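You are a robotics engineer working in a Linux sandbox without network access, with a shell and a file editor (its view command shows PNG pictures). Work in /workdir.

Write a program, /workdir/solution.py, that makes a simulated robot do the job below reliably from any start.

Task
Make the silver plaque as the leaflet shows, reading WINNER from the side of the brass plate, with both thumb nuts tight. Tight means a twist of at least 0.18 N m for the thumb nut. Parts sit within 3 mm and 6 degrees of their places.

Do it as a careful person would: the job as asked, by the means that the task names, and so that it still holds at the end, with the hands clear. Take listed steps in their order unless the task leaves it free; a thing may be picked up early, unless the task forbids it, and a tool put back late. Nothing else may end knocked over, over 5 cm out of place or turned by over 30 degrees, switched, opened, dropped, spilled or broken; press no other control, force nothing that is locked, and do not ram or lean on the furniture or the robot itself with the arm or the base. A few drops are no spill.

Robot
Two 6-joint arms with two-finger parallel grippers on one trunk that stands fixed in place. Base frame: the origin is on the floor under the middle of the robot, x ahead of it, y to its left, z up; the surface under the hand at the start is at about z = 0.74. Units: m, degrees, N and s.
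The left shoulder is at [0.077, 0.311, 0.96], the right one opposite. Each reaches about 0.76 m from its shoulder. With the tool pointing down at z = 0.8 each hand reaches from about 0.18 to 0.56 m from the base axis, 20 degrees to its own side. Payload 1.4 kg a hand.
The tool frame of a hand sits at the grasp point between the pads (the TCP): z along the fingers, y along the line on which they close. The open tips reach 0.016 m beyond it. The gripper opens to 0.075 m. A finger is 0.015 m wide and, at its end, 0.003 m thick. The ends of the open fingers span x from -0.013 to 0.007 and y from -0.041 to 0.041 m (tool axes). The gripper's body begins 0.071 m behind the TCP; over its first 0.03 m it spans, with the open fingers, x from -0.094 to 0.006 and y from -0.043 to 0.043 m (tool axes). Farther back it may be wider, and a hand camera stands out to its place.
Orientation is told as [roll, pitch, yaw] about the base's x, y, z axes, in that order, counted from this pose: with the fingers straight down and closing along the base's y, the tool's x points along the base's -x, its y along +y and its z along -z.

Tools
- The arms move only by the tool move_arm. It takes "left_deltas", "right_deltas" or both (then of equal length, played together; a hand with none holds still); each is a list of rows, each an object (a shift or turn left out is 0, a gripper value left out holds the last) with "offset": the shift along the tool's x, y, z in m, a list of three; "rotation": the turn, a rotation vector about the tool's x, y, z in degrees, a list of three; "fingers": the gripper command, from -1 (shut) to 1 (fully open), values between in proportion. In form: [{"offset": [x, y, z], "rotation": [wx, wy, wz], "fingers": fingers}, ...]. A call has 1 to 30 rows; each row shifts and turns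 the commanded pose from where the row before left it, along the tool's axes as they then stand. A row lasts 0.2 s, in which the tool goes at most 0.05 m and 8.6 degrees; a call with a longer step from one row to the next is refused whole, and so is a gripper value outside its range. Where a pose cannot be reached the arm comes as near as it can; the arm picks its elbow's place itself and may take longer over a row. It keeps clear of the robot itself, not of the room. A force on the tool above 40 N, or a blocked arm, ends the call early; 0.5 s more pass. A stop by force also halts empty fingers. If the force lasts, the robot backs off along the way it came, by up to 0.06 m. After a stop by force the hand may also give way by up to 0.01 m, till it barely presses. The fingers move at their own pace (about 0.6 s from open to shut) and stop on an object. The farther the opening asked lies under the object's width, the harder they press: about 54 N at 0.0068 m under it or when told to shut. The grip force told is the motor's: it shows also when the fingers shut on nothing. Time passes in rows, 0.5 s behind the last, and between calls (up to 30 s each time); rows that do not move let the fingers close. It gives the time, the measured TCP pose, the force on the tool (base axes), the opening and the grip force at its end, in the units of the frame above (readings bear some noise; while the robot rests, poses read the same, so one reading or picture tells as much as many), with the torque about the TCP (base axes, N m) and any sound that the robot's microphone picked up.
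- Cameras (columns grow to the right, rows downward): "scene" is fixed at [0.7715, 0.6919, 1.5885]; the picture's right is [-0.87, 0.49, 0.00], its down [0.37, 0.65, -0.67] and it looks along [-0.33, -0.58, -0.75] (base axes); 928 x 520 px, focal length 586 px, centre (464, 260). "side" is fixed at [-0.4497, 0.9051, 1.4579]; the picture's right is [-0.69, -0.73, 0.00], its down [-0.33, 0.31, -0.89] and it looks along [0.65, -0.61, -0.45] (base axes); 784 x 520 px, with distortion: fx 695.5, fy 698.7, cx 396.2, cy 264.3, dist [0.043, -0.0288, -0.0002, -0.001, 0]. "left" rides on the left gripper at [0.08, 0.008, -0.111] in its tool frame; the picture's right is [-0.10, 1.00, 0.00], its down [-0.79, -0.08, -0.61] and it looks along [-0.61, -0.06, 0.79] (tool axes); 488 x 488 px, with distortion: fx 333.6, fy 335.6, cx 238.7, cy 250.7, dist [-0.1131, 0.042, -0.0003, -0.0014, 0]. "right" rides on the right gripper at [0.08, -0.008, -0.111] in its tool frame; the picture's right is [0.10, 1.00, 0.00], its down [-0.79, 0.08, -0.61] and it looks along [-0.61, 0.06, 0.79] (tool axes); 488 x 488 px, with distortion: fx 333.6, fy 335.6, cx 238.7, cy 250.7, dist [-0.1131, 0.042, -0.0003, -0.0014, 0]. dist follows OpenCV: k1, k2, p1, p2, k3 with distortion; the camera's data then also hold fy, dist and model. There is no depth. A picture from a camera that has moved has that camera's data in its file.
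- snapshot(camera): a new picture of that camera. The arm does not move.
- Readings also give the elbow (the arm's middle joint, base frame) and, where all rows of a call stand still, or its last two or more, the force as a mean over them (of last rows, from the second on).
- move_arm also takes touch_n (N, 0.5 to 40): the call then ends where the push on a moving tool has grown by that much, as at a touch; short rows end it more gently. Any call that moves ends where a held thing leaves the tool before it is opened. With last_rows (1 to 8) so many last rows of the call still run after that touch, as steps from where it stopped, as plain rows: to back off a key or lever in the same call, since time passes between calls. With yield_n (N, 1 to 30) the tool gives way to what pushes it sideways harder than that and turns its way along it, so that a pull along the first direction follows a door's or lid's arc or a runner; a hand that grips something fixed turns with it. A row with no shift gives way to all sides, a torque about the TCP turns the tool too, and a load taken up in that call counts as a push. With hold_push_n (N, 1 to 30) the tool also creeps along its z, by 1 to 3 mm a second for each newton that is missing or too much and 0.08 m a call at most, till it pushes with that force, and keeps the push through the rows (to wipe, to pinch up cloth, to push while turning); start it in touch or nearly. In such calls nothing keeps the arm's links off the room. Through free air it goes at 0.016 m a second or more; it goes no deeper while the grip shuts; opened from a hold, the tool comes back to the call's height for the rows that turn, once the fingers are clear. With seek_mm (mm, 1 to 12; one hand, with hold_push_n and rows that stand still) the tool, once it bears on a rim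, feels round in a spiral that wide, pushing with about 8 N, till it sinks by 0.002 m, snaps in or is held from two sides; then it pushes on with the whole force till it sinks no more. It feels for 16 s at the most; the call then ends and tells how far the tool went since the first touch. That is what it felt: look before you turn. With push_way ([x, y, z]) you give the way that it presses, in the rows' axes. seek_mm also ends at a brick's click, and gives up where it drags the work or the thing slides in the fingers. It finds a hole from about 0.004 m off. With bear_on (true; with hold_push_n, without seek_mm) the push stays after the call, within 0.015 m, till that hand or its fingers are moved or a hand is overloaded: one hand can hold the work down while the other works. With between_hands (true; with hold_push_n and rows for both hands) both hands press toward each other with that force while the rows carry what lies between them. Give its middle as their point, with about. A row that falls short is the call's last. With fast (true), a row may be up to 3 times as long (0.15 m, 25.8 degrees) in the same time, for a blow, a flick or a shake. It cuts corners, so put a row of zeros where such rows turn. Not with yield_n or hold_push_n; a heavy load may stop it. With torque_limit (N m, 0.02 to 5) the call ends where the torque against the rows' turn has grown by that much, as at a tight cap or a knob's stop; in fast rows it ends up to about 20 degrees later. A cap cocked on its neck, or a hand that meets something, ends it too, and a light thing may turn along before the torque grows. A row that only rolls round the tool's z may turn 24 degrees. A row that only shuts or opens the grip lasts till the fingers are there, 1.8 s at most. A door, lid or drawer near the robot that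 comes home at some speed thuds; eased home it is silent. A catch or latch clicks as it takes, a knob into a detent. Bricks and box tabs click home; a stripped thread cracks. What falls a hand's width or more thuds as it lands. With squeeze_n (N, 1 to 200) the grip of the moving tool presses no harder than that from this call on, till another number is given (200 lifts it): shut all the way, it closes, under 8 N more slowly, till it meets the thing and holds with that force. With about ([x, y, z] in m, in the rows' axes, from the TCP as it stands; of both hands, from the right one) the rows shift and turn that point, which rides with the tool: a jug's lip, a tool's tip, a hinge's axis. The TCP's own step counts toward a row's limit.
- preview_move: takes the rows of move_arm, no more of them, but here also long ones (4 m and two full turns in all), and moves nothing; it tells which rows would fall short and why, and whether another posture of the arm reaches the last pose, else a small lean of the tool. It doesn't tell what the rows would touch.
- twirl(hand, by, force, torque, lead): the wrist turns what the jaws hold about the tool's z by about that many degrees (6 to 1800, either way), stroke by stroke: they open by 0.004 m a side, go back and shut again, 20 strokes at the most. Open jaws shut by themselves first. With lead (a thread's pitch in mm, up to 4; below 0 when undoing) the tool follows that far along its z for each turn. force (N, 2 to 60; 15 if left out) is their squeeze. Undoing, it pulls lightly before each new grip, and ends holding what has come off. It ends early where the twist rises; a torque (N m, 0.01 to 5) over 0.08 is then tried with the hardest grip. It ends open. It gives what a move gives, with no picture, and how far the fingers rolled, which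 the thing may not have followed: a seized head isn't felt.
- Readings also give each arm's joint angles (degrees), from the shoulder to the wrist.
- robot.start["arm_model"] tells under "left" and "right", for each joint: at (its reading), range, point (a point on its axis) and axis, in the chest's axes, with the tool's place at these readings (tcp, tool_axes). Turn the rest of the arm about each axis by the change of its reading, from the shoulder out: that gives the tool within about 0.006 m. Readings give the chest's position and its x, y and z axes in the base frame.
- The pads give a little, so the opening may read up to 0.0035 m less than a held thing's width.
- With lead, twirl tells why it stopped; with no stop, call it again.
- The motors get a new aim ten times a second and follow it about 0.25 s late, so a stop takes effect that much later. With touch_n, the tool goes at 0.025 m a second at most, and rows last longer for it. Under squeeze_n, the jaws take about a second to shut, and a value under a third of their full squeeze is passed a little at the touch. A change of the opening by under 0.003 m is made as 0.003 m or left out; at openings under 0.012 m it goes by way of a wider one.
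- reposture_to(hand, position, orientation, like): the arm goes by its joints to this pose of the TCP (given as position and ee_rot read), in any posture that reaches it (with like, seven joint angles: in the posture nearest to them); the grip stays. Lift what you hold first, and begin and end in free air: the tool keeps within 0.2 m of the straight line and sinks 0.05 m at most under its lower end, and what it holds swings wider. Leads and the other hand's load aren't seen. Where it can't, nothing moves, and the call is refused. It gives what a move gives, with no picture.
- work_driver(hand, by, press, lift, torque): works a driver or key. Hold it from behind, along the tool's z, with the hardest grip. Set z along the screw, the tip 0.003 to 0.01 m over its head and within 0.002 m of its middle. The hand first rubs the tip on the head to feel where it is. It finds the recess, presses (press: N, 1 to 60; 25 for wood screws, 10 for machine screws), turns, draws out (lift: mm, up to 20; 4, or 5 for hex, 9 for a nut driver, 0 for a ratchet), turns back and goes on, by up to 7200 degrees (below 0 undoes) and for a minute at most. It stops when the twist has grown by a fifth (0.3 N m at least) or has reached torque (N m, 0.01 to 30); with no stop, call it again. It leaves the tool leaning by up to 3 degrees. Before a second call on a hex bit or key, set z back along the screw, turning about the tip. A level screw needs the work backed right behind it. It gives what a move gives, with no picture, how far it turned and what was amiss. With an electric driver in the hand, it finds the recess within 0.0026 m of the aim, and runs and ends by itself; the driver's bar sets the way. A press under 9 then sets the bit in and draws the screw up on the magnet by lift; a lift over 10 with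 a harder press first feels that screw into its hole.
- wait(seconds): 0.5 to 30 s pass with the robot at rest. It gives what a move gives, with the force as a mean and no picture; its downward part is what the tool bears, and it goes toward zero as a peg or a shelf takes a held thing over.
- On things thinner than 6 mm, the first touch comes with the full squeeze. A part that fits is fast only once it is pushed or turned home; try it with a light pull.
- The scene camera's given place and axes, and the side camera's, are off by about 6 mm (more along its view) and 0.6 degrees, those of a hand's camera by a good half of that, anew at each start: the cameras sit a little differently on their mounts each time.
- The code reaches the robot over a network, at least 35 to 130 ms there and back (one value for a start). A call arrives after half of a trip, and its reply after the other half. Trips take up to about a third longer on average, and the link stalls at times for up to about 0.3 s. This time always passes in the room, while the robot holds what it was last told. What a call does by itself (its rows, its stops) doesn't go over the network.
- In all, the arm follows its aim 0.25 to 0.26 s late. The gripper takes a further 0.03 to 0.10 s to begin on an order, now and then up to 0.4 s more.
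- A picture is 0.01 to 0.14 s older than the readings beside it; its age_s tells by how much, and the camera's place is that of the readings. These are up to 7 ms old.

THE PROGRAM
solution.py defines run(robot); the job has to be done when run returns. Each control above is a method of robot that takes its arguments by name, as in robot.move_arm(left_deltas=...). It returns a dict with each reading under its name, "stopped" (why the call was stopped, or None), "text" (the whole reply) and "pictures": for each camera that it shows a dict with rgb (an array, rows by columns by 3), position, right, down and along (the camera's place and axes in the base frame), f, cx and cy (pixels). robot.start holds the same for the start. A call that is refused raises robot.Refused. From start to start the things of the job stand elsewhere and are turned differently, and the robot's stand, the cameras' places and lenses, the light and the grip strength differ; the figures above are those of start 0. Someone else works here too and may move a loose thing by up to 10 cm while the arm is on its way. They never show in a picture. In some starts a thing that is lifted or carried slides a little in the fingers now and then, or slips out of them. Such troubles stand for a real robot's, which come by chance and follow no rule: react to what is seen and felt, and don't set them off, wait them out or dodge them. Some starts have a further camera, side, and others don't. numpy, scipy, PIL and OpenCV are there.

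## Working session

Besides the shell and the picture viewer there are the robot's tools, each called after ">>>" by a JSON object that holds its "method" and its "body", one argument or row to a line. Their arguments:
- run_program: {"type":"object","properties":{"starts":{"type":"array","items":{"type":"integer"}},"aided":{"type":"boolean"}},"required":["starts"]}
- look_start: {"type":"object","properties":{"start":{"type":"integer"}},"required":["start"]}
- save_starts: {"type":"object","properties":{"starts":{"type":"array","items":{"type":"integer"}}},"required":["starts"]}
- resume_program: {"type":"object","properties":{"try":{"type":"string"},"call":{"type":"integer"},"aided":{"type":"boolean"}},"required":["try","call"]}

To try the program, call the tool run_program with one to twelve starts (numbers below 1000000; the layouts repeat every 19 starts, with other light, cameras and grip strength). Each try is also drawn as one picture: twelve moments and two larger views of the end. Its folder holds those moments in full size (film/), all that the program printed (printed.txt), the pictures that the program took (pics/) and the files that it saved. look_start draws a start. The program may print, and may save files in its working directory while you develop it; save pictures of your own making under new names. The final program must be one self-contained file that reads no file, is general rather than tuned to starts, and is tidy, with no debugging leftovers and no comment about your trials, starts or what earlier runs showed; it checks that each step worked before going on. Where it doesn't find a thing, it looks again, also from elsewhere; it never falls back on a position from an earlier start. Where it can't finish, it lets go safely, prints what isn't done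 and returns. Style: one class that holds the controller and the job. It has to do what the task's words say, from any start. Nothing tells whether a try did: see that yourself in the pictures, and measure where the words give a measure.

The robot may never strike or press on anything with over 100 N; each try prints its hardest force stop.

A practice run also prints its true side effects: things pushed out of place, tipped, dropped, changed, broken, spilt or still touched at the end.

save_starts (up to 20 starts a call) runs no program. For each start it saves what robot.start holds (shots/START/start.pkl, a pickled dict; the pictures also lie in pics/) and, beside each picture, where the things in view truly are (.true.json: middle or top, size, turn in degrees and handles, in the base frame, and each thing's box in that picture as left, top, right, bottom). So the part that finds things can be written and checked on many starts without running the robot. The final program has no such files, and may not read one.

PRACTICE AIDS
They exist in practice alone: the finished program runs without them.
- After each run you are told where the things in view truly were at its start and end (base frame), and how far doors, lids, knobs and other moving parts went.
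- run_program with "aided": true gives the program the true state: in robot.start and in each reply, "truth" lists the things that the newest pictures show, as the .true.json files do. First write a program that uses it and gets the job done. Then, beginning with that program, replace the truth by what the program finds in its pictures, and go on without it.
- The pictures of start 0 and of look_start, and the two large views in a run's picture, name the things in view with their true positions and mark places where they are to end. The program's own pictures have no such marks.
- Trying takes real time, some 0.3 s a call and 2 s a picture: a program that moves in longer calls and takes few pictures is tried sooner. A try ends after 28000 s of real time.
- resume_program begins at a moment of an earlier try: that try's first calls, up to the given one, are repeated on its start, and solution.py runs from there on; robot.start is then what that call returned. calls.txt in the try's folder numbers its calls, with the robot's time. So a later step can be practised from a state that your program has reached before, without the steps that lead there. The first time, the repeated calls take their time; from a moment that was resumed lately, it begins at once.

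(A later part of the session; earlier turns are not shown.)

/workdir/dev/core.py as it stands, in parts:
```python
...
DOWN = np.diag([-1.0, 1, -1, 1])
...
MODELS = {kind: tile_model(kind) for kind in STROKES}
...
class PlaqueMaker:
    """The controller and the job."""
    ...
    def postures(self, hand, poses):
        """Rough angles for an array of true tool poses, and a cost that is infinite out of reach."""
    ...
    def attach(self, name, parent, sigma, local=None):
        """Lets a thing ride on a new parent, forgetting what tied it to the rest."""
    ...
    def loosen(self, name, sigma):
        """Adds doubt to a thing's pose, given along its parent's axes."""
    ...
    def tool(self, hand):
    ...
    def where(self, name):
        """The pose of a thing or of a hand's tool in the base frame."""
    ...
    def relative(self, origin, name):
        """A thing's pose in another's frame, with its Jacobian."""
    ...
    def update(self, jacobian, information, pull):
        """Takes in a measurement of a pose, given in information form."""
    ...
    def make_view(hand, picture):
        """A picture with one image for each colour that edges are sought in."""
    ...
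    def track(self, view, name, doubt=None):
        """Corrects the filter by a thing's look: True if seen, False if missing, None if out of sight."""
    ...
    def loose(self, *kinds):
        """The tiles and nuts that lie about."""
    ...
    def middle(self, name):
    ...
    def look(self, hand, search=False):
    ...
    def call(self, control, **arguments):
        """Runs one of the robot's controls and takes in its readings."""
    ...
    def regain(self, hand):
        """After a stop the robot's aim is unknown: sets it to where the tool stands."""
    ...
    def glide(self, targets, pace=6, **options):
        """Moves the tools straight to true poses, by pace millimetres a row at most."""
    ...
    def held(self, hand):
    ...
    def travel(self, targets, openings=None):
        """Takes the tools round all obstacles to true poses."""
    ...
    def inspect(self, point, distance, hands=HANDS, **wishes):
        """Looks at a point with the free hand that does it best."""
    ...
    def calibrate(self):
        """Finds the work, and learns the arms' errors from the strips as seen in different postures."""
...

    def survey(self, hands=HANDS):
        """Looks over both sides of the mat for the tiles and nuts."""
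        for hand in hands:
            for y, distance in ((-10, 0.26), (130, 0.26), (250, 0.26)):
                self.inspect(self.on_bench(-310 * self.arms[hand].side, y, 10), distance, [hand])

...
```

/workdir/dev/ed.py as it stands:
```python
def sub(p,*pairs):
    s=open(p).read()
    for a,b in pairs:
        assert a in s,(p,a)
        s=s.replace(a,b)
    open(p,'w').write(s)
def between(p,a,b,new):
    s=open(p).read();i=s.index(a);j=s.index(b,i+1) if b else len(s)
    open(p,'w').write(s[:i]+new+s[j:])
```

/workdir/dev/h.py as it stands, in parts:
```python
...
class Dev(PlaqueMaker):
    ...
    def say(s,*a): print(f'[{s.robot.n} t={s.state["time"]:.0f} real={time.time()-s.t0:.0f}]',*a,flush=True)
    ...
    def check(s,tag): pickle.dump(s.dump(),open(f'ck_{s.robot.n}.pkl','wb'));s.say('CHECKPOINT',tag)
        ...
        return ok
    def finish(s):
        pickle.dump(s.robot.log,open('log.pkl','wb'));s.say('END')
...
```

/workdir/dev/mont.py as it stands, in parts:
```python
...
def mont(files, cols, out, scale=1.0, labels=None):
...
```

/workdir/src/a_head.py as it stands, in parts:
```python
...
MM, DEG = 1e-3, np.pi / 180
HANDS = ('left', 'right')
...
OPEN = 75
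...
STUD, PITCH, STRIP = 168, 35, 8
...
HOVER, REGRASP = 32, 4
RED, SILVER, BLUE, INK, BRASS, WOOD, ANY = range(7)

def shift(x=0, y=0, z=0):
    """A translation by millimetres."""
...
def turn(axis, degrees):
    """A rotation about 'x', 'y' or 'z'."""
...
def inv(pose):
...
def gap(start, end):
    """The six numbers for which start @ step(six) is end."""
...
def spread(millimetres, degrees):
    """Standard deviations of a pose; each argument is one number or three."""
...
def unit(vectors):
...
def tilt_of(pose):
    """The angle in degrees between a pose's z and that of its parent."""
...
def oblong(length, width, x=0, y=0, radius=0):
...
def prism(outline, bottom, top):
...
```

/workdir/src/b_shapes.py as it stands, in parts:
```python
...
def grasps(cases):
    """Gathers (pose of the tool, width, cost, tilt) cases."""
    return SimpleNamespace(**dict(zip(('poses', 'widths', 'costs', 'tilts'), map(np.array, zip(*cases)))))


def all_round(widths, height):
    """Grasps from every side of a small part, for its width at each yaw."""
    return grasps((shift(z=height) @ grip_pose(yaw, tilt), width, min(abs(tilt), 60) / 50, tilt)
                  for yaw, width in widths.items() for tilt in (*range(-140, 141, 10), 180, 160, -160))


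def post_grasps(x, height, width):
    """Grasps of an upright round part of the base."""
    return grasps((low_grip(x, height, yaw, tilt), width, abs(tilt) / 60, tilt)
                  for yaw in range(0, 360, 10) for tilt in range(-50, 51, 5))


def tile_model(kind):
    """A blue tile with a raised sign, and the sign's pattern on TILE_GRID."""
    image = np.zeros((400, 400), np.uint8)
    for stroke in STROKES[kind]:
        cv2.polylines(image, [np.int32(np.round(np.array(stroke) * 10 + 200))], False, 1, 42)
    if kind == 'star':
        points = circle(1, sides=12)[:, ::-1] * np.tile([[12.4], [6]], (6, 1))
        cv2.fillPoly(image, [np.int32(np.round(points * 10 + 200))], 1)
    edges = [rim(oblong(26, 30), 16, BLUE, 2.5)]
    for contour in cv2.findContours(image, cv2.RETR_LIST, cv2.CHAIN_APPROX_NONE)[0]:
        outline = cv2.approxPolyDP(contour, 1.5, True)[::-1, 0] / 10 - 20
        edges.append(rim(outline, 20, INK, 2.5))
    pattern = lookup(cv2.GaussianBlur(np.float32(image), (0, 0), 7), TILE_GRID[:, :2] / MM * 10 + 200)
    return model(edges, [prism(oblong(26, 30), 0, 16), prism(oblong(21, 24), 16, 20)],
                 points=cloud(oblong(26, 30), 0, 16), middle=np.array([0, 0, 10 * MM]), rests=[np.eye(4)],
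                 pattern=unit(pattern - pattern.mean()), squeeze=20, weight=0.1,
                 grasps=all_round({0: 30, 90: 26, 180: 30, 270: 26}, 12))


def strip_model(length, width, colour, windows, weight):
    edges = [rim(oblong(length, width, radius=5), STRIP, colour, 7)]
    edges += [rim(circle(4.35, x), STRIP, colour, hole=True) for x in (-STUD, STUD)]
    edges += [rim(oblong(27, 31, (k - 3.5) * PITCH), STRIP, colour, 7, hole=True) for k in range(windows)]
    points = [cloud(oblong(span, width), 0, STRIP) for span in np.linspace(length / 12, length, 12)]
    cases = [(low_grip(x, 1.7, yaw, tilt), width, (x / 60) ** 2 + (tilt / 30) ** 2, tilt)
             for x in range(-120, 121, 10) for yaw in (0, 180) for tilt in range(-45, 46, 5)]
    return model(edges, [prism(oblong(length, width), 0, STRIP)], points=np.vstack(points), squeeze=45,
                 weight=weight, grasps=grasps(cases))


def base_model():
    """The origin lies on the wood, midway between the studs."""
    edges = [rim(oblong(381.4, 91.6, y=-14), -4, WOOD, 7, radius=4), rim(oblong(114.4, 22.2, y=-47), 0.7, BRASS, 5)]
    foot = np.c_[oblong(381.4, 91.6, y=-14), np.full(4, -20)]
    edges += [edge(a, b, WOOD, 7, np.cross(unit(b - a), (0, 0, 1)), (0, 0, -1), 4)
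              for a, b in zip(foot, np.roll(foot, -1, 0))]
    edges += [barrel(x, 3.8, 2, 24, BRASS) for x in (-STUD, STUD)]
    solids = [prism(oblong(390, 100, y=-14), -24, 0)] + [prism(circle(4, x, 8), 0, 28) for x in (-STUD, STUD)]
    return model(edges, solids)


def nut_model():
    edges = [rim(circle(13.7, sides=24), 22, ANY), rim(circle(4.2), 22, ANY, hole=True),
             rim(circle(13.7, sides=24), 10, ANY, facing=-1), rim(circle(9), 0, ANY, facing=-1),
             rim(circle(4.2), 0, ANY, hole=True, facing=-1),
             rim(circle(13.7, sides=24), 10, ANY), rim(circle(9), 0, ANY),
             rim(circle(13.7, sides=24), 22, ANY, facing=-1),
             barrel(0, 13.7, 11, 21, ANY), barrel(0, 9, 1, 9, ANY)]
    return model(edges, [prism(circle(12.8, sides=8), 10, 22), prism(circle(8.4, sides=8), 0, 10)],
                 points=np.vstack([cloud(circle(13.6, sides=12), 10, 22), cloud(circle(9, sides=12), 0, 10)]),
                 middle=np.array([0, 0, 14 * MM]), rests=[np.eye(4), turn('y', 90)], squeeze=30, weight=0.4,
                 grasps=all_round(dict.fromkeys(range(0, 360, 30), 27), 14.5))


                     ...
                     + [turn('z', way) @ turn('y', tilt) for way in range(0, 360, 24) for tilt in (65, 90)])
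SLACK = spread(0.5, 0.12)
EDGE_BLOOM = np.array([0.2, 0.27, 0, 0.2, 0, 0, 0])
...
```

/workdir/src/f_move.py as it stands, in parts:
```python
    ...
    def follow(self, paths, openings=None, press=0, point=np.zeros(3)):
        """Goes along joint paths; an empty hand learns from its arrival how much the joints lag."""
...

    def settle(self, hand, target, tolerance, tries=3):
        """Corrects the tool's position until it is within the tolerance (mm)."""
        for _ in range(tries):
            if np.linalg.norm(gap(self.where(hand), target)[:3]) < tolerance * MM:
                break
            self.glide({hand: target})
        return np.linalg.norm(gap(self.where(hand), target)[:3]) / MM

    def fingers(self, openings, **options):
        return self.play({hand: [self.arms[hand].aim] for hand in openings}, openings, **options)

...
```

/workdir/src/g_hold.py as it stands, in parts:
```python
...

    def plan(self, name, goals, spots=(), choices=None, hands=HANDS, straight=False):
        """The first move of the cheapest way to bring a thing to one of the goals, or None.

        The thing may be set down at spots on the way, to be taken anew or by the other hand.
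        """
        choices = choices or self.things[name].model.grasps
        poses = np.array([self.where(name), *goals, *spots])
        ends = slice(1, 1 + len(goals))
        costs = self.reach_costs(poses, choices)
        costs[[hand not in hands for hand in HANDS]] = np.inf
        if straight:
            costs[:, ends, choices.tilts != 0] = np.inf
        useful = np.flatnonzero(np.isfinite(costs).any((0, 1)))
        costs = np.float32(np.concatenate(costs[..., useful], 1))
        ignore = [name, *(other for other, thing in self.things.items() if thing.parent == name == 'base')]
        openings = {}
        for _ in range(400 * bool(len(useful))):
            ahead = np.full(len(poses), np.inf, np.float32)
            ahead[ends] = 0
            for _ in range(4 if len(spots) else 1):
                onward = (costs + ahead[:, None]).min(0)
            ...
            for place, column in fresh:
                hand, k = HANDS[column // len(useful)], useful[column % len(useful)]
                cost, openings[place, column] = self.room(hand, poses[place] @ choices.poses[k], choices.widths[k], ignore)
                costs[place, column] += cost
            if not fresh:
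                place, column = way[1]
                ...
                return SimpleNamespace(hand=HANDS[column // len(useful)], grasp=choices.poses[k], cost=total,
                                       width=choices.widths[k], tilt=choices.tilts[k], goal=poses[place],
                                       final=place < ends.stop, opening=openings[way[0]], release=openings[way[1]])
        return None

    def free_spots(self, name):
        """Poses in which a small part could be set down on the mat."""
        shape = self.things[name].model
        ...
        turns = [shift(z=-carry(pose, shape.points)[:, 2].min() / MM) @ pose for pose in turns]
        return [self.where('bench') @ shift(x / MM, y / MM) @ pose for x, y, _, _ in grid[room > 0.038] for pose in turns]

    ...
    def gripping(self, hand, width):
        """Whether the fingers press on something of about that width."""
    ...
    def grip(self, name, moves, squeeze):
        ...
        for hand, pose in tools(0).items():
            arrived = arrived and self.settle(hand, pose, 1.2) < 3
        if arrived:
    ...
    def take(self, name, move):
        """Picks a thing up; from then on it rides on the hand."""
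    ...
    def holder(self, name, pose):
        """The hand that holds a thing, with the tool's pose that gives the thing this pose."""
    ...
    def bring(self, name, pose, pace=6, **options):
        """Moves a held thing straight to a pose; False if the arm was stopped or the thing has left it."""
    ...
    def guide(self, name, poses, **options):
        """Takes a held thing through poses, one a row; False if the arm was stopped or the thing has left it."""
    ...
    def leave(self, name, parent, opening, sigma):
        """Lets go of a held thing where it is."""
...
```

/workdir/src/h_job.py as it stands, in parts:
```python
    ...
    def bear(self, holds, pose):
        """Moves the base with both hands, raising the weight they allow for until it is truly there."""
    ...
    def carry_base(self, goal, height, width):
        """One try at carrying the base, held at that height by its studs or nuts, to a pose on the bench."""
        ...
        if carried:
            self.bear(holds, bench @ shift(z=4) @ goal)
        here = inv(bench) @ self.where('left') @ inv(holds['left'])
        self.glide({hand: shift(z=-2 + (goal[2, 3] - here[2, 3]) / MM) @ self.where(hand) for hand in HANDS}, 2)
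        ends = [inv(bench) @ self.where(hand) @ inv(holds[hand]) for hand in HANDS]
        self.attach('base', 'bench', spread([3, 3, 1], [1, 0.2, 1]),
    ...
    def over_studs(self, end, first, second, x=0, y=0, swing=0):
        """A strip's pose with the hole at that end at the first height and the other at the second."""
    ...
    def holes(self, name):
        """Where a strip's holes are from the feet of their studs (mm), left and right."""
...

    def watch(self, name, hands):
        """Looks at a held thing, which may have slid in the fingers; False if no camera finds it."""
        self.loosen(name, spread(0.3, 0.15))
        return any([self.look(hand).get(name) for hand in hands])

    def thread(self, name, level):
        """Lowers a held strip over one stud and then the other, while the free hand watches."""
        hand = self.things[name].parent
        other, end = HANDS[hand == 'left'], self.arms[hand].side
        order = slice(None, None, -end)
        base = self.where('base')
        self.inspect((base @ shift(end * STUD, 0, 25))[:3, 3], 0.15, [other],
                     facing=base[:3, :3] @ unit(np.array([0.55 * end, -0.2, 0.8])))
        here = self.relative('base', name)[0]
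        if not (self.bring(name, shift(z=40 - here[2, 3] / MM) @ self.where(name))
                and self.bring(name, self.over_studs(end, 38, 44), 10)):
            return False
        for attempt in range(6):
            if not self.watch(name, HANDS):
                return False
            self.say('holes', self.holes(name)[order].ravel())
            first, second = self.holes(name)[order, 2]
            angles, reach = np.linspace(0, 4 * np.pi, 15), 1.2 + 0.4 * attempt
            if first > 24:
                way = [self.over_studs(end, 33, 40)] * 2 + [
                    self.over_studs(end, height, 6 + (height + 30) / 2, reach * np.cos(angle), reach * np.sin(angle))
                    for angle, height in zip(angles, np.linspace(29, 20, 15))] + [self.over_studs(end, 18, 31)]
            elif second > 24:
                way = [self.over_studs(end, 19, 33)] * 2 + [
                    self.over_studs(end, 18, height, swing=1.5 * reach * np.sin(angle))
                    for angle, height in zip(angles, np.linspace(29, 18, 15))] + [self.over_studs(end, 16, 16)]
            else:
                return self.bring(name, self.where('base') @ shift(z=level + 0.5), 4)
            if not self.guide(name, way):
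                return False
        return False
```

```bash
cd /workdir; python - <<'EOF'
import sys; sys.path.insert(0,'dev')
from ed import *
sub('src/b_shapes.py',
('''    """Gathers (pose of the tool, width, cost, tilt) cases."""
    return SimpleNamespace(**dict(zip(('poses', 'widths', 'costs', 'tilts'), map(np.array, zip(*cases)))))''',
'''    """Gathers cases of the tool's pose, the width, a cost and whether the part can be fitted when held so."""
    return SimpleNamespace(**dict(zip(('poses', 'widths', 'costs', 'fitting'), map(np.array, zip(*cases)))))'''),
("def all_round(widths, height):","def all_round(widths, height, lean):"),
("width, min(abs(tilt), 60) / 50, tilt)\n","width, min(abs(tilt), 60) / 40,\n                   abs(tilt) <= lean and width == widths[0])\n"),
("abs(tilt) / 60, tilt)","abs(tilt) / 60, True)"),("(tilt / 30) ** 2, tilt)","(tilt / 30) ** 2, True)"),
("270: 26}, 12))","270: 26}, 12, 30))"),("27), 14.5))","27), 14.5, 0))"))
sub('src/g_hold.py',(", hands=HANDS, straight=False):",", hands=HANDS):"),
("        if straight:\n            costs[:, ends, choices.tilts != 0] = np.inf\n","        costs[:, ends, ~choices.fitting] = np.inf\n"),
("width=choices.widths[k], tilt=choices.tilts[k], goal=poses[place],\n                                       final=place < ends.stop, opening=openings[way[0]], release=openings[way[1]])",
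 "width=choices.widths[k], place=place - 1, final=place < ends.stop,\n                                       opening=openings[way[0]], release=openings[way[1]])"),
("poses = np.array([self.where(name), *goals, *spots])","poses = np.array([self.where(name), *goals, *spots])"),
("        return [self.where('bench') @ shift(x / MM, y / MM) @ pose for x, y, _, _ in grid[room > 0.038] for pose in turns]",
 "        return np.array([shift(x / MM, y / MM) @ pose for x, y, _, _ in grid[room > 0.038] for pose in turns])"),
('"""Poses in which a small part could be set down on the mat."""','"""Poses on the bench in which a small part could be set down."""'),
)
sub('src/a_head.py',("RED, SILVER","FAR, NEAR = 60, -15\nTILES = {1: 'W', 2: 'I', 3: 'N', 4: 'N', 5: 'E', 6: 'R', 0: 'star', 7: 'star'}\nTWIST = 0.35\nRED, SILVER"))
sub('src/b_shapes.py',("SLACK = spread","""SPIRAL = np.array([(radius * np.cos(k * np.pi / 3), radius * np.sin(k * np.pi / 3), 3 - 0.3 * k)
                   for k, radius in enumerate(np.interp(range(21), (0, 2, 13, 20), (1, 3.5, 3.5, 0)))])
FIRMER = np.clip(np.linspace(-0.4, 1.2, len(SPIRAL)), 0, 1)
SLACK = spread"""))
between('src/h_job.py','    def watch(',None,'''    def watch(self, name, hands):
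        """Looks at a held thing, which may have slid in the fingers and nudged the base; False if it is not seen."""
        self.loosen(name, spread(0.3, [0.15, 0.4, 0.15]))
        self.loosen('base', spread([0.4, 0.4, 0.05], [0.05, 0.02, 0.1]))
        return any([self.look(hand).get(name) for hand in hands])

    def thread(self, name, level):
        """Lowers a held strip over one stud and then the other, while the free hand watches."""
        thing = self.things[name]
        other, end = HANDS[thing.parent == 'left'], self.arms[thing.parent].side
        base = self.where('base')
        self.inspect((base @ shift(end * STUD, 0, 25))[:3, 3], 0.15, [other],
                     facing=base[:3, :3] @ unit(np.array([0.55 * end, -0.2, 0.8])))
        here = self.relative('base', name)[0]
        if not (self.bring(name, shift(z=42 - here[2, 3] / MM) @ self.where(name))
                and self.bring(name, self.over_studs(end, 37, 47), 10)):
            return False
        for _ in range(12):
            if not self.watch(name, HANDS):
                return False
            self.say('holes', self.holes(name)[::-end].ravel())
            first, second = self.holes(name)[::-end, 2]
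            if first > 25.5:
                start, side = self.over_studs(end, 34, 44), end
                way = [self.over_studs(end, 28 + z, 41 + z, x, y) for x, y, z in SPIRAL]
            elif second > 25:
                start, side = self.over_studs(end, 19, 34), -end
                way = [self.over_studs(end, 19, 28 + z, swing=1.5 * y) for _, y, z in SPIRAL]
            else:
                return self.bring(name, self.where('base') @ shift(z=level + 1), 4)
            if not (self.bring(name, start, 4) and self.guide(name, way, press=1.3 * FIRMER,
                                                              point=(thing.local @ shift(side * STUD))[:3, 3])):
                return False
        return False

    def stack_backing(self):
        """Lays the backing on the window strip, which frees the far half of the rest."""
        def goal(height):
            return self.where('window') @ shift(0, -4, STRIP + height)

        move = self.plan('backing', [goal(0)])
        return bool(move) and self.take('backing', move) and self.bring('backing', goal(18)) \\
            and self.watch('backing', [move.hand]) and self.bring('backing', goal(1), 4) \\
            and self.leave('backing', 'bench', move.release, spread([2, 2, 0.5], [0.3, 0.1, 1]))

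    def fit_strip(self, name, level):
        """One try at putting a strip over the studs."""
        move = self.plan(name, [self.where('base') @ shift(z=level)])
        if not (move and self.take(name, move) and self.thread(name, level)):
            return False
        self.leave(name, 'base', move.release, spread([0.7, 0.7, 2], [1.5, 0.4, 0.2]))
        self.look(HANDS[move.hand == 'left'])
        self.say('seated', self.holes(name).ravel())
        if np.abs(self.holes(name) - [0, 0, level]).max() > 3:
            return False
        self.attach(name, 'base', spread([0.3, 0.3, 0.1], [0.05, 0.02, 0.08]), shift(z=level))
        return True

    # ----------------------------------------------------- the nuts and tiles

    def fetch(self, name, goals):
        """Brings a small part to hover over one of the goals on the base; gives the last move, or None."""
        for _ in range(6):
            self.square_up(name)
            move = self.plan(name, self.where('base') @ goals)
            if move is None or move.cost > REGRASP + 2:
                spots = self.free_spots(name)
                move = self.plan(name, self.where('base') @ goals, self.where('bench') @ spots)
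            if move is None or not self.take(name, move):
                return None
            self.say('fetch', name, move.hand, move.final, round(float(move.cost), 1), move.opening)
            parent, move.goal = ('base', goals[move.place]) if move.final else ('bench', spots[move.place - len(goals)])
            if not (self.travel(self.holder(name, self.where(parent) @ shift(z=HOVER) @ move.goal))
                    and self.gripping(move.hand, move.width) and self.watch(name, [move.hand])):
                return None
            if move.final:
                return move
            if not (self.bring(name, self.where('bench') @ shift(z=0.5) @ move.goal, 4, press=0.5)
                    and self.leave(name, None, move.release, spread([2, 2, 0.7], [2, 2, 4]))):
                return None
        return None

    def square_up(self, name):
        """A nut looks alike all round: turns its frame so that its y lies level."""
        thing = self.things[name]
        if thing.kind == 'nut':
            up = self.where(name)[2, :3]
            self.attach(name, None, spread(2, 3), thing.local @ turn('z', np.arctan2(-up[1], -up[0]) / DEG))

    def fit_nut(self, name, end):
        """One try at putting a nut on a stud and twisting it tight."""
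        move = self.fetch(name, np.array([shift(end * STUD, 0, 2 * STRIP) @ turn('z', yaw) for yaw in range(0, 360, 30)]))
        if move is None:
            return False
        for _ in range(8):
            def over(x, y, z):
                return self.where('base') @ shift(x, y, 28 - 2 * STRIP + z) @ move.goal

            if not (self.bring(name, over(0, 0, 6), 4)
                    and self.guide(name, [over(*point) for point in SPIRAL], press=2 * FIRMER)
                    and self.watch(name, [move.hand])):
                return False
            self.say('nut', gap(move.goal, self.relative('base', name)[0]) / spread(1, 1))
            if self.relative('base', name)[0][2, 3] < 26.5 * MM:
                break
        self.check('nut on')
        for _ in range(4):
            reply = self.call('twirl', hand=move.hand, by=720, force=15, torque=TWIST, lead=1.25)
            self.say(reply['stopped'], [line for line in reply['text'].split('\\n') if not line.startswith(('left_', 'right_', 'chest'))], self.relative('base', move.hand)[0][:3, 3] / MM, self.arms[move.hand].opening)
            if 'tight' in reply['text'] or reply['stopped']:
                break
        self.regain(move.hand)
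        self.leave(name, 'base', OPEN, spread([1, 1, 5], [2, 2, 0]))
        self.say('nut', gap(move.goal, self.relative('base', name)[0]) / spread(1, 1))
        return True

    def fit_tile(self, name, window):
        """One try at a tile: a corner dips into the window, slides into its corner, and the tile is righted."""
        yaws = (0, 180) if self.things[name].kind in ('I', 'N', 'star') else (0,)
        move = self.fetch(name, np.array([shift((window - 3.5) * PITCH, 0, STRIP) @ turn('z', yaw) for yaw in yaws]))
        if move is None:
            return False
        side = -self.arms[move.hand].side

        def dipped(inset, height, lean):
            return self.where('window') @ shift((window - 3.5) * PITCH + side * (13 - inset), inset - 15, STRIP + height) \\
                @ turn('y', side * lean) @ turn('x', lean) @ shift(-13 * side, 15) @ turn('z', yaws[move.place])

        stages = np.array([(3, 4, 7, 0), (3, -1.5, 7, 0.4), (-4.5, -2, 7, 1), (-3, -5, 0, 1.5), (0, -6, 0, 1.5)])
        rows = np.array([np.interp(range(19), (0, 4, 10, 15, 18), column) for column in stages.T]).T
        for _ in range(6):
            if not (self.bring(name, dipped(3, 6, 7), 4) and self.watch(name, [move.hand])
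                    and self.guide(name, [dipped(*row[:3]) for row in rows], press=rows[:, 3])
                    and self.watch(name, [move.hand])):
                return False
            self.say('tile', gap(move.goal, self.relative('base', name)[0]) / spread(1, 1))
            if self.relative('base', name)[0][2, 3] < 13.5 * MM:
                break
        else:
            return False
        seen = self.leave(name, 'base', move.release, spread([0.7, 0.7, 2], [3, 3, 1]))
        self.say('tile in', seen, gap(move.goal, self.relative('base', name)[0]) / spread(1, 1))
        return True

''')
sub('src/h_job.py',("self.bear(holds, bench @ shift(z=4) @ goal)","self.glide({hand: bench @ shift(z=2) @ goal @ holds[hand] for hand in HANDS}, 4)"),
("""        here = inv(bench) @ self.where('left') @ inv(holds['left'])
        self.glide({hand: shift(z=-2 + (goal[2, 3] - here[2, 3]) / MM) @ self.where(hand) for hand in HANDS}, 2)
""","""        self.glide({hand: self.where(hand) for hand in HANDS}, press=np.array([1.5, 3.5]))
"""))
EOF
sh dev/build.sh
cat > solution.py <<'EOF'
import sys; sys.path.insert(0,'/workdir/dev')
from h import *
def run(robot):
    m=Dev(robot,1500)
    try:
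        m.calibrate();m.survey();m.say(m.loose())
        assert m.stack_backing()
        assert m.carry_base(shift(0,FAR,34),3,8)
        assert m.fit_strip('backing',0)
        assert m.fit_strip('window',8)
        assert m.carry_base(shift(0,NEAR,34),17.5,8)
        m.check('front')
        for end in(-1,1):
            stud=(m.where('base')@shift(end*STUD))[:3,3]
            m.say(m.fit_nut(min(m.loose('nut'),key=lambda n:np.linalg.norm(m.middle(n)-stud)),end))
        m.check('nuts')
        for k,kind in TILES.items():
            if m.loose(kind): m.say(m.fit_tile(m.loose(kind)[0],k))
            assert not m.held('left') and not m.held('right')
    except Exception: traceback.print_exc(file=sys.stdout)
    m.finish()
EOF
```

```text
(no output)
```

>>> {"method": "run_program", "body": {
  "starts": [2]
}}

```text
start 2: the program ran to its end; ended at 178 s after 110 calls; force stops 0; side effects: none; picture: runs/016_start2/film.png
truly, at the start (base frame, m): backing strip middle [0.458, 0.015, 0.765], turned -90.0 degrees; window strip middle [0.37, 0.015, 0.765], turned -90.0 degrees; star tile middle [0.549, -0.242, 0.759], turned 13.0 degrees; letter w tile middle [0.37, 0.265, 0.759], turned 0.0 degrees; letter i tile middle [0.425, -0.287, 0.759], turned -129.0 degrees; letter n tile middle [0.518, 0.364, 0.759], turned 93.0 degrees; letter n tile middle [0.477, -0.249, 0.759], turned 109.0 degrees; letter e tile middle [0.667, 0.265, 0.759], turned -167.0 degrees; letter r tile middle [0.358, 0.356, 0.759], turned -39.0 degrees; star tile middle [0.649, -0.289, 0.759], turned 175.0 degrees; thumb nut middle [0.548, 0.241, 0.76], turned 176.0 degrees; thumb nut middle [0.536, -0.319, 0.76], turned 19.0 degrees; letter t tile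 middle [0.37, -0.235, 0.759], turned 180.0 degrees; strip rest middle [0.415, 0.015, 0.755], turned -90.0 degrees; letter l tile middle [0.44, 0.265, 0.759], turned -90.0 degrees; plaque base middle [0.572, 0.015, 0.775], turned -90.0 degrees
truly, at the end (base frame, m): backing strip middle [0.472, 0.012, 0.787], turned -89.0 degrees; window strip middle [0.369, 0.015, 0.765], turned -90.0 degrees; star tile middle [0.549, -0.242, 0.759], turned 13.0 degrees; letter w tile middle [0.37, 0.265, 0.759], turned 0.0 degrees; letter i tile middle [0.425, -0.287, 0.759], turned -129.0 degrees; letter n tile middle [0.518, 0.364, 0.759], turned 93.0 degrees; letter n tile middle [0.477, -0.249, 0.759], turned 109.0 degrees; letter e tile middle [0.667, 0.265, 0.759], turned -167.0 degrees; letter r tile middle [0.358, 0.356, 0.759], turned -39.0 degrees; star tile middle [0.649, -0.289, 0.759], turned 175.0 degrees; thumb nut middle [0.548, 0.241, 0.76], turned 176.0 degrees; thumb nut middle [0.536, -0.319, 0.76], turned 19.0 degrees; strip rest middle [0.415, 0.015, 0.755], turned -90.0 degrees; plaque base middle [0.458, 0.011, 0.785], turned -89.0 degrees; letter t tile middle [0.37, -0.235, 0.759], turned 180.0 degrees; plaque project board middle [0.59, 0.015, 0.744], turned -90.0 degrees
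[31 t=60 real=50] ['R 1', 'W 2', 'N 3', 'L 4', 'nut 5', 'E 6', 'I 7', 'T 8', 'N 9', 'nut 10', 'star 11', 'star 12']
[86 t=143 real=128] holes [-2.3 -4.  37.6 -2.3 -1.7 43.1]
[90 t=149 real=136] holes [-0.2 -1.  20.9 -0.  -2.1 32.2]
[94 t=155 real=144] holes [ 1.1 -1.5 14.5  1.2  0.7 20.6]
[100 t=161 real=152] seated [-0.1  0.   0.1 -0.1 -0.4 -0.1]
Traceback (most recent call last):
  File "solution.py", line 10, in run
    assert m.fit_strip('window',8)
           ~~~~~~~~~~~^^^^^^^^^^^^
AssertionError
[110 t=178 real=164] END
```

```bash
cd /workdir; cat > dev/lg.py <<'EOF'
import sys,pickle,glob,numpy as np
run=glob.glob(f'/workdir/runs/{sys.argv[1]}*')[0];a,b=int(sys.argv[2]),int(sys.argv[3])
for l in pickle.load(open(run+'/log.pkl','rb')):
    if a<=l['n']<=b:
        r=l['r'];hs=[h for h in('left','right') if h+'_deltas' in l['kw'] or l['kw'].get('hand')==h]
        print(l['n'],l['kind'],l['kw'].get('camera',''),*[f"{h[0]} rows {len(l['kw'].get(h+'_deltas',[]))} p {r[h+'_position']} w {r[h+'_gripper_width']} f {r[h+'_finger_force']} F {r[h+'_contact_force']}" for h in hs],r.get('stopped') or '')
EOF
cat > dev/pm.py <<'EOF'
import sys,glob,os;sys.path.insert(0,'/workdir/dev')
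from mont import mont
run=glob.glob(f'/workdir/runs/{sys.argv[1]}*')[0];a,b=int(sys.argv[2]),int(sys.argv[3])
fs=[f for f in sorted(glob.glob(run+'/dbg/*.jpg')) if a<=int(f[-8:-4])<=b][:12]
n=len(fs);mont(fs,min(n,2 if n<=2 else 3 if n<=6 else 4),'/workdir/tmp/m.png',1 if n<=2 else .8 if n<=6 else .64,[f[-8:-4] for f in fs])
EOF
python dev/lg.py 016 100 110; python dev/pm.py 016 99 110
```

```text
100 snapshot right 
101 move_arm  l rows 20 p [0.2774, 0.435, 0.9485] w 0.0749 f 0.0 F [0.6, 0.6, -1.0] 
102 move_arm  r rows 17 p [0.3649, -0.0179, 0.8118] w 0.0578 f 0.1 F [-0.1, 0.2, 1.8] 
103 snapshot right 
104 move_arm  r rows 7 p [0.3679, -0.009, 0.78] w 0.0578 f 0.0 F [0.7, 0.3, 0.0] 
105 move_arm  r rows 2 p [0.3653, -0.0103, 0.7803] w 0.0578 f 0.0 F [3.2, 2.0, -1.7] 
106 move_arm  r rows 2 p [0.3664, -0.0095, 0.7797] w 0.0578 f 0.1 F [2.2, 1.4, -0.4] 
107 move_arm  r rows 2 p [0.3633, -0.0113, 0.7764] w 0.0578 f 0.1 F [0.4, 0.4, -0.7] 
108 move_arm  r rows 1 p [0.3633, -0.0114, 0.7759] w 0.0578 f 0.1 F [0.3, 1.1, -0.5] 
109 move_arm  r rows 1 p [0.3633, -0.0114, 0.776] w 0.0578 f 0.1 F [0.1, 0.4, 0.8] 
110 move_arm  r rows 6 p [0.3649, -0.0193, 0.8038] w 0.0578 f 0.0 F [2.4, 3.4, -1.4] 
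```

View /workdir/tmp/m.png

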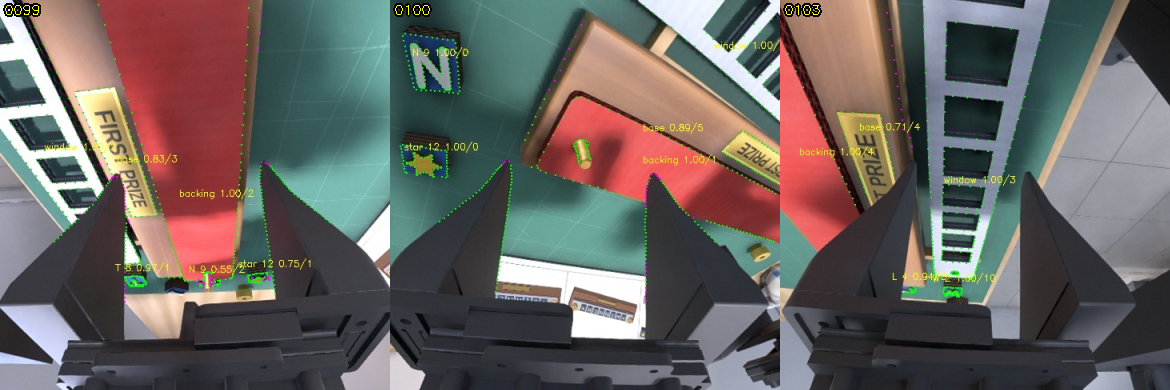

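```bash
cd /workdir; cat >> dev/off.py <<'EOF'
def state(f):
    d=pickle.load(open(f,'rb'));m=PlaqueMaker.__new__(PlaqueMaker);hand,pic=d.pop('view');m.__dict__.update(d)
    for t in m.things.values(): t.model=MODELS[t.kind]
    return m,m.make_view(hand,pic)
EOF
cat > tmp/t12.py <<'EOF'
import sys; sys.path.insert(0,'/workdir/dev')
from off import *
E=MODELS['base'].edges;low=np.isclose(E[:,2],-0.020)
fs=sorted(glob.glob('/workdir/runs/016_start2/dbg/*.pkl'))[8:]
for z in(-20,-18,-17,-16):
    E[low,2]=z*MM;out=[]
    for f in fs:
        m,v=state(f)
        if 'base' not in m.things or not m.track(v,'base'): continue
        r=m.last;k=np.isclose(r.edges[:,2],z*MM)&r.found
        if k.sum()>5: out.append((np.median(r.misses[k]),r.share))
    out=np.array(out);print(z,len(out),out.mean(0),out[:,0])
EOF
timeout 200 python tmp/t12.py
```

```text
-20 14 [0.2  0.89] [ 0.04  0.06 -0.06 -0.05  0.03  0.07 -0.02 -0.01 -0.02  2.13  0.15  0.21  0.13  0.16]
-18 12 [0.04 0.9 ] [-0.1  -0.07 -0.04 -0.05  0.08  0.01 -0.09  0.1   0.95  0.01 -0.17 -0.19]
-17 12 [-0.06  0.89] [-0.15 -0.11 -0.04 -0.02 -0.01  0.02  0.06  0.5  -0.06 -0.05 -0.39 -0.47]
-16 12 [-0.18  0.88] [-0.15 -0.16 -0.04 -0.03 -0.1  -0.07  0.04  0.19 -0.14 -0.11 -0.71 -0.91]
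```

```bash
cd /workdir; python - <<'EOF'
import sys; sys.path.insert(0,'dev')
from ed import *
sub('src/b_shapes.py',("np.full(4, -20)]","np.full(4, -18)]"),("prism(oblong(390, 100, y=-14), -24, 0)","prism(oblong(390, 100, y=-14), -22, 0)"))
sub('src/a_head.py',("FAR, NEAR = 60, -15","FAR, NEAR = 63, -12"))
between('src/f_move.py','    def settle(','    def fingers(','''    def settle(self, hand, target, tolerance):
        """Corrects the tool's position, sideways by the wrist alone, which moves in finer steps; gives the miss (mm)."""
        arm = self.arms[hand]
        for _ in range(5):
            miss = gap(self.where(hand), target)[:3] / MM
            if abs(miss[2]) > 2.2 or np.hypot(*miss[:2]) > 4:
                self.glide({hand: target})
            elif np.hypot(*miss[:2]) > tolerance:
                change = np.zeros(6)
                change[3:5] = np.linalg.lstsq(self.tool(hand)[1][:2, 3:5], miss[:2] * MM, rcond=0.2)[0]
                self.follow({hand: [arm.q + change * (np.abs(change) > 0.15 * DEG)]})
            else:
                break
        return np.linalg.norm(gap(self.where(hand), target)[:3]) / MM

''')
sub('src/g_hold.py',("self.settle(hand, pose, 1.2) < 3","self.settle(hand, pose, 1.5) < 4.5"))
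sub('dev/h.py',("    def finish(s):","""    def settle(s,hand,T,tol):
        n=s.robot.n;e=super().settle(hand,T,tol);open('settle.txt','a').write(f'{s.robot.n} {s.robot.n-n} {gap(s.where(hand),T)[:3]/MM}\\n');return e
    def finish(s):"""))
EOF
sh dev/build.sh
```

```text
(no output)
```

>>> {"method": "run_program", "body": {
  "starts": [2,5]
}}

```text
start 2: the program ran to its end; ended at 428 s after 183 calls; force stops 0; side effects: none; picture: runs/017_start2/film.png
truly, at the start (base frame, m): backing strip middle [0.458, 0.015, 0.765], turned -90.0 degrees; window strip middle [0.37, 0.015, 0.765], turned -90.0 degrees; star tile middle [0.549, -0.242, 0.759], turned 13.0 degrees; letter w tile middle [0.37, 0.265, 0.759], turned 0.0 degrees; letter i tile middle [0.425, -0.287, 0.759], turned -129.0 degrees; letter n tile middle [0.518, 0.364, 0.759], turned 93.0 degrees; letter n tile middle [0.477, -0.249, 0.759], turned 109.0 degrees; letter e tile middle [0.667, 0.265, 0.759], turned -167.0 degrees; letter r tile middle [0.358, 0.356, 0.759], turned -39.0 degrees; star tile middle [0.649, -0.289, 0.759], turned 175.0 degrees; thumb nut middle [0.548, 0.241, 0.76], turned 176.0 degrees; thumb nut middle [0.536, -0.319, 0.76], turned 19.0 degrees; letter t tile middle [0.37, -0.235, 0.759], turned 180.0 degrees; strip rest middle [0.415, 0.015, 0.755], turned -90.0 degrees; letter l tile middle [0.44, 0.265, 0.759], turned -90.0 degrees; plaque base middle [0.572, 0.015, 0.775], turned -90.0 degrees
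truly, at the end (base frame, m): backing strip middle [0.403, 0.018, 0.787], turned -90.0 degrees; window strip middle [0.403, 0.018, 0.795], turned -90.0 degrees; star tile middle [0.549, -0.242, 0.759], turned 13.0 degrees; letter w tile middle [0.37, 0.265, 0.759], turned 0.0 degrees; letter i tile middle [0.425, -0.287, 0.759], turned -129.0 degrees; letter n tile middle [0.518, 0.364, 0.759], turned 93.0 degrees; letter n tile middle [0.477, -0.249, 0.759], turned 109.0 degrees; letter e tile middle [0.667, 0.265, 0.759], turned -167.0 degrees; letter r tile middle [0.358, 0.356, 0.759], turned -39.0 degrees; star tile middle [0.649, -0.289, 0.759], turned 175.0 degrees; thumb nut middle [0.403, 0.187, 0.817], turned -74.0 degrees; thumb nut middle [0.402, -0.149, 0.817], turned -133.0 degrees; letter t tile middle [0.37, -0.235, 0.759], turned 180.0 degrees; plaque base middle [0.389, 0.019, 0.785], turned -90.0 degrees; strip rest middle [0.415, 0.015, 0.755], turned -90.0 degrees; plaque project board middle [0.59, 0.015, 0.744], turned -90.0 degrees
[31 t=60 real=48] ['R 1', 'L 2', 'W 3', 'N 4', 'nut 5', 'E 6', 'I 7', 'N 8', 'star 9', 'nut 10', 'T 11', 'star 12']
[77 t=137 real=116] holes [-0.7  1.1 39.4 -0.6  0.7 46.5]
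[81 t=143 real=124] holes [-0.5 -1.2 20.8 -0.3 -0.6 32.4]
[85 t=150 real=134] holes [ 0.9 -1.  16.   0.9  1.  21. ]
[91 t=155 real=141] seated [ 0.8 -0.1 -0.2  0.8  0.3 -0.3]
[103 t=178 real=164] holes [ 0.7 -0.3 37.6  0.9 -0.4 48.4]
[107 t=184 real=173] holes [-1.  -0.4 24.3 -0.8 -1.2 32.6]
[111 t=190 real=183] holes [ 0.4 -0.7 13.1  0.5 -0.6 21. ]
[117 t=196 real=190] seated [ 0.5 -0.6  7.7  0.5  0.7  8. ]
[132 t=215 real=215] CHECKPOINT front
[142 t=236 real=230] fetch nut 5 left True 0.2 44.0
[147 t=247 real=246] nut [ 2.5 -1.4 13.2  1.   0.4  0.4]
[150 t=253 real=257] nut [-0.   0.4  9.9 -0.4  0.2  0.7]
[150 t=253 real=257] CHECKPOINT nut on
151 twirl STOPPED the grip shut on nothing | time: 344.4 left_position: [0.4069, 0.182, 0.8544] left_ee_rot: [-0.7, 0.0, -142.6] left_contact_force: [-1.0, 1.1, -0.3] left_mean force: [-0.91, 0.52, 0.26] left_torque: [-0.02, -0.02, -0.02] left_gripper_width: 0.0 left_finger_force: 30.8 left_joint angles:
[151 t=344 real=329] the grip shut on nothing ['time: 344.4', 'fingers rolled: 194.0', 'strokes: 4', 'stopped: the grip shut on nothing'] [-165.4    0.1   73.2] 0.0
[156 t=349 real=333] nut [  1.6  -0.9   9.6  -1.6   1.6 159.8]
[156 t=349 real=333] True
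[168 t=371 real=349] fetch nut 10 right True 0.1 44.0
[174 t=385 real=368] nut [-0.4  0.1 14.8 -0.2 -0.1 -0.1]
[177 t=391 real=380] nut [ 2.4  0.1  9.3 -0.2 -0.1 -0.4]
[177 t=391 real=380] CHECKPOINT nut on
178 twirl STOPPED the arm has no room for the strokes | time: 422.9 left_position: [0.2916, 0.4283, 0.9533] left_ee_rot: [0.7, 1.7, -3.6] left_contact_force: [-0.4, -0.5, -0.1] left_torque: [0.02, -0.03, -0.03] left_gripper_width: 0.0749 left_finger_force: 0.1 left_joint angles: [-23.8, 8.1, 0.0, 102.3, 70.8, 91.4,
[178 t=423 real=413] the arm has no room for the strokes ['time: 422.9', 'fingers rolled: 6.0', 'strokes: 3', 'stopped: the arm has no room for the strokes'] [165.3  -3.   46.2] 26.9
[183 t=427 real=418] nut [  4.2   0.7   8.7  -1.2   0.4 -14.8]
[183 t=427 real=418] True
[183 t=427 real=418] CHECKPOINT nuts
[183 t=427 real=418] False
[183 t=427 real=418] False
[183 t=427 real=418] False
[183 t=427 real=418] False
[183 t=427 real=418] False
[183 t=427 real=418] False
[183 t=427 real=419] False
[183 t=427 real=419] False
[183 t=427 real=419] END

start 5: the program ran to its end; ended at 281 s after 149 calls; force stops 0; side effects: plaque frame is still touched; picture: runs/017_start5/film.png
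truly, at the start (base frame, m): backing strip middle [0.508, 0.015, 0.765], turned -90.0 degrees; window strip middle [0.42, 0.015, 0.765], turned -90.0 degrees; star tile middle [0.595, -0.233, 0.759], turned -7.0 degrees; letter w tile middle [0.42, 0.265, 0.759], turned 0.0 degrees; letter i tile middle [0.636, -0.286, 0.759], turned -14.0 degrees; letter n tile middle [0.396, 0.362, 0.759], turned -160.0 degrees; letter n tile middle [0.475, -0.233, 0.759], turned -171.0 degrees; letter e tile middle [0.698, 0.353, 0.759], turned -154.0 degrees; letter r tile middle [0.6, 0.257, 0.759], turned 11.0 degrees; star tile middle [0.373, -0.28, 0.759], turned -145.0 degrees; thumb nut middle [0.701, 0.29, 0.76], turned 114.0 degrees; thumb nut middle [0.514, -0.339, 0.76], turned 42.0 degrees; letter t tile middle [0.42, -0.235, 0.759], turned 180.0 degrees; strip rest middle [0.465, 0.015, 0.755], turned -90.0 degrees; letter l tile middle [0.49, 0.265, 0.759], turned -90.0 degrees; plaque base middle [0.622, 0.015, 0.775], turned -90.0 degrees
truly, at the end (base frame, m): backing strip middle [0.53, 0.012, 0.787], turned -90.0 degrees; window strip middle [0.504, 0.026, 0.807], turned -91.0 degrees; star tile middle [0.595, -0.233, 0.759], turned -7.0 degrees; letter w tile middle [0.42, 0.265, 0.759], turned 0.0 degrees; letter i tile middle [0.636, -0.286, 0.759], turned -14.0 degrees; letter n tile middle [0.396, 0.362, 0.759], turned -160.0 degrees; letter n tile middle [0.475, -0.233, 0.759], turned -171.0 degrees; letter e tile middle [0.698, 0.353, 0.759], turned -154.0 degrees; letter r tile middle [0.6, 0.257, 0.759], turned 11.0 degrees; star tile middle [0.373, -0.28, 0.759], turned -145.0 degrees; thumb nut middle [0.701, 0.29, 0.76], turned 114.0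 degrees; thumb nut middle [0.514, -0.339, 0.76], turned 42.0 degrees; plaque base middle [0.517, 0.012, 0.785], turned -90.0 degrees; strip rest middle [0.467, 0.015, 0.755], turned -90.0 degrees; plaque project board middle [0.64, 0.015, 0.744], turned -90.0 degrees; letter t tile middle [0.42, -0.235, 0.759], turned 180.0 degrees
[31 t=66 real=51] ['N 1', 'W 2', 'L 3', 'E 4', 'nut 5', 'R 6', 'star 7', 'T 8', 'N 9', 'I 10', 'nut 11', 'star 12']
[74 t=142 real=123] holes [-7.4 -3.3 34.8 -7.1 -3.5 48.5]
[78 t=149 real=132] holes [-0.9 -1.3 18.2 -0.7 -1.6 30.5]
[82 t=155 real=142] holes [-0.3 -0.7 11.  -0.1  0.1 21.8]
[88 t=161 real=148] seated [-0.1 -0.5 -0.3 -0.1 -0.4 -0.5]
[103 t=186 real=172] holes [-2.4 -0.7 35.1 -2.2 -2.3 47.8]
[107 t=193 real=180] holes [-2.3 -4.5 28.4 -2.3 -3.6 28.1]
[111 t=200 real=190] holes [ -6.7  -6.5  29.3  -6.6 -10.8  24.3]
[115 t=208 real=201] holes [-11.8 -21.1  29.4 -11.8 -21.6  25.8]
[119 t=216 real=211] holes [-17.2 -29.6   9.9 -16.6 -22.7  29. ]
[123 t=225 real=223] holes [-16.1 -27.6   9.8 -15.5 -26.   28.4]
[127 t=233 real=236] holes [-16.3 -27.6   9.6 -15.8 -25.6  28.5]
[131 t=241 real=246] holes [-15.8 -27.6   9.7 -15.2 -26.4  28.5]
[135 t=249 real=255] holes [-15.8 -27.7   9.4 -15.3 -26.3  28.2]
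[139 t=257 real=267] holes [-15.5 -27.8   9.4 -15.  -26.8  28.2]
[143 t=265 real=280] holes [-15.4 -27.8   9.4 -14.9 -26.2  27.8]
[147 t=273 real=292] holes [-14.6 -28.    9.7 -14.1 -26.7  28.3]
Traceback (most recent call last):
  File "solution.py", line 10, in run
    assert m.fit_strip('window',8)
           ~~~~~~~~~~~^^^^^^^^^^^^
AssertionError
[149 t=281 real=302] END
```

```bash
cd /workdir; cat > tmp/t13.py <<'EOF'
import sys; sys.path.insert(0,'/workdir/dev')
from off import *
for n in(102,106,110,114,118):
    m,v=state(f'/workdir/runs/017_start5/dbg/{n:04d}.pkl');t=m.things['window'];h=t.parent;a=m.arms[h]
    print(n,h,'in hand',gap(np.eye(4),inv(t.local))[:3]/MM,'lean',tilt_of(DOWN@t.local).round(1),'elbow',((a.q[2]+a.shape.bend)/DEG).round(1),'cost',m.postures(h,m.over_studs(1,28,41)@inv(t.local))[1])
print(a.limits/DEG)
for l in pickle.load(open('/workdir/runs/017_start2/log.pkl','rb')):
    if l['n'] in(149,151,176,178):
        h='left' if l['n']<160 else 'right';print(l['n'],l['r'][h+'_joint angles'],l['r'][h+'_position'],l['r'][h+'_ee_rot'])
EOF
timeout 60 python tmp/t13.py; cat runs/017_start*/settle.txt | tr '\n' ';'; python dev/pm.py 017_start2 147 156
```

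```text
102 left in hand [-33.78   0.41  17.96] lean 19.9 elbow 25.5 cost 1.1053160597409613
106 left in hand [-34.58   0.02  17.91] lean 19.9 elbow 25.7 cost 1.1214583948346053
110 left in hand [-33.87   0.06  18.01] lean 16.7 elbow 14.3 cost 1.6683835314152569
114 left in hand [-32.92   0.97  18.31] lean 12.6 elbow 6.6 cost inf
118 left in hand [-30.07   1.99  19.27] lean 8.3 elbow 10.5 cost inf
[[-148.  173.]
 [ -88.  118.]
 [   2.  175.]
 [ -88.   88.]
 [   2.  178.]
 [-118.  118.]]
149 [12.0, 31.2, 0.0, 99.1, 51.5, 90.7, 70.5] [0.4045, 0.1865, 0.8333] [1.8, -0.1, 58.5]
151 [25.1, 22.1, 0.0, 107.4, 51.1, 90.4, -117.5] [0.4069, 0.182, 0.8544] [-0.7, 0.0, -142.6]
176 [16.8, 30.1, 0.0, 100.8, 47.5, 88.2, 77.6] [0.4044, -0.146, 0.8344] [2.0, 1.4, -60.8]
178 [16.9, 28.6, 0.0, 104.4, 45.7, 88.3, 92.0] [0.4031, -0.1447, 0.8301] [1.2, 1.7, -75.1]
35 0 [ 0.8 -0.4  1.5];53 5 [-0.9 -1.7 -1.5];53 0 [1.  0.2 0.6];69 1 [ 0.6 -0.8  0.8];95 0 [ 0.1  0.5 -1. ];121 0 [-0.1 -0.2  0.5];121 0 [-0.9 -0.8 -0.9];140 3 [1.1 0.8 1.6];166 5 [0.1 0.6 0.8];37 2 [-0.4  0.9  1.3];50 0 [ 0.5  0.1 -0.2];50 0 [-0.2  1.1  0.8];66 1 [ 1.1  0.3 -1.2];95 3 [-0.1 -0.  -0.1];
```

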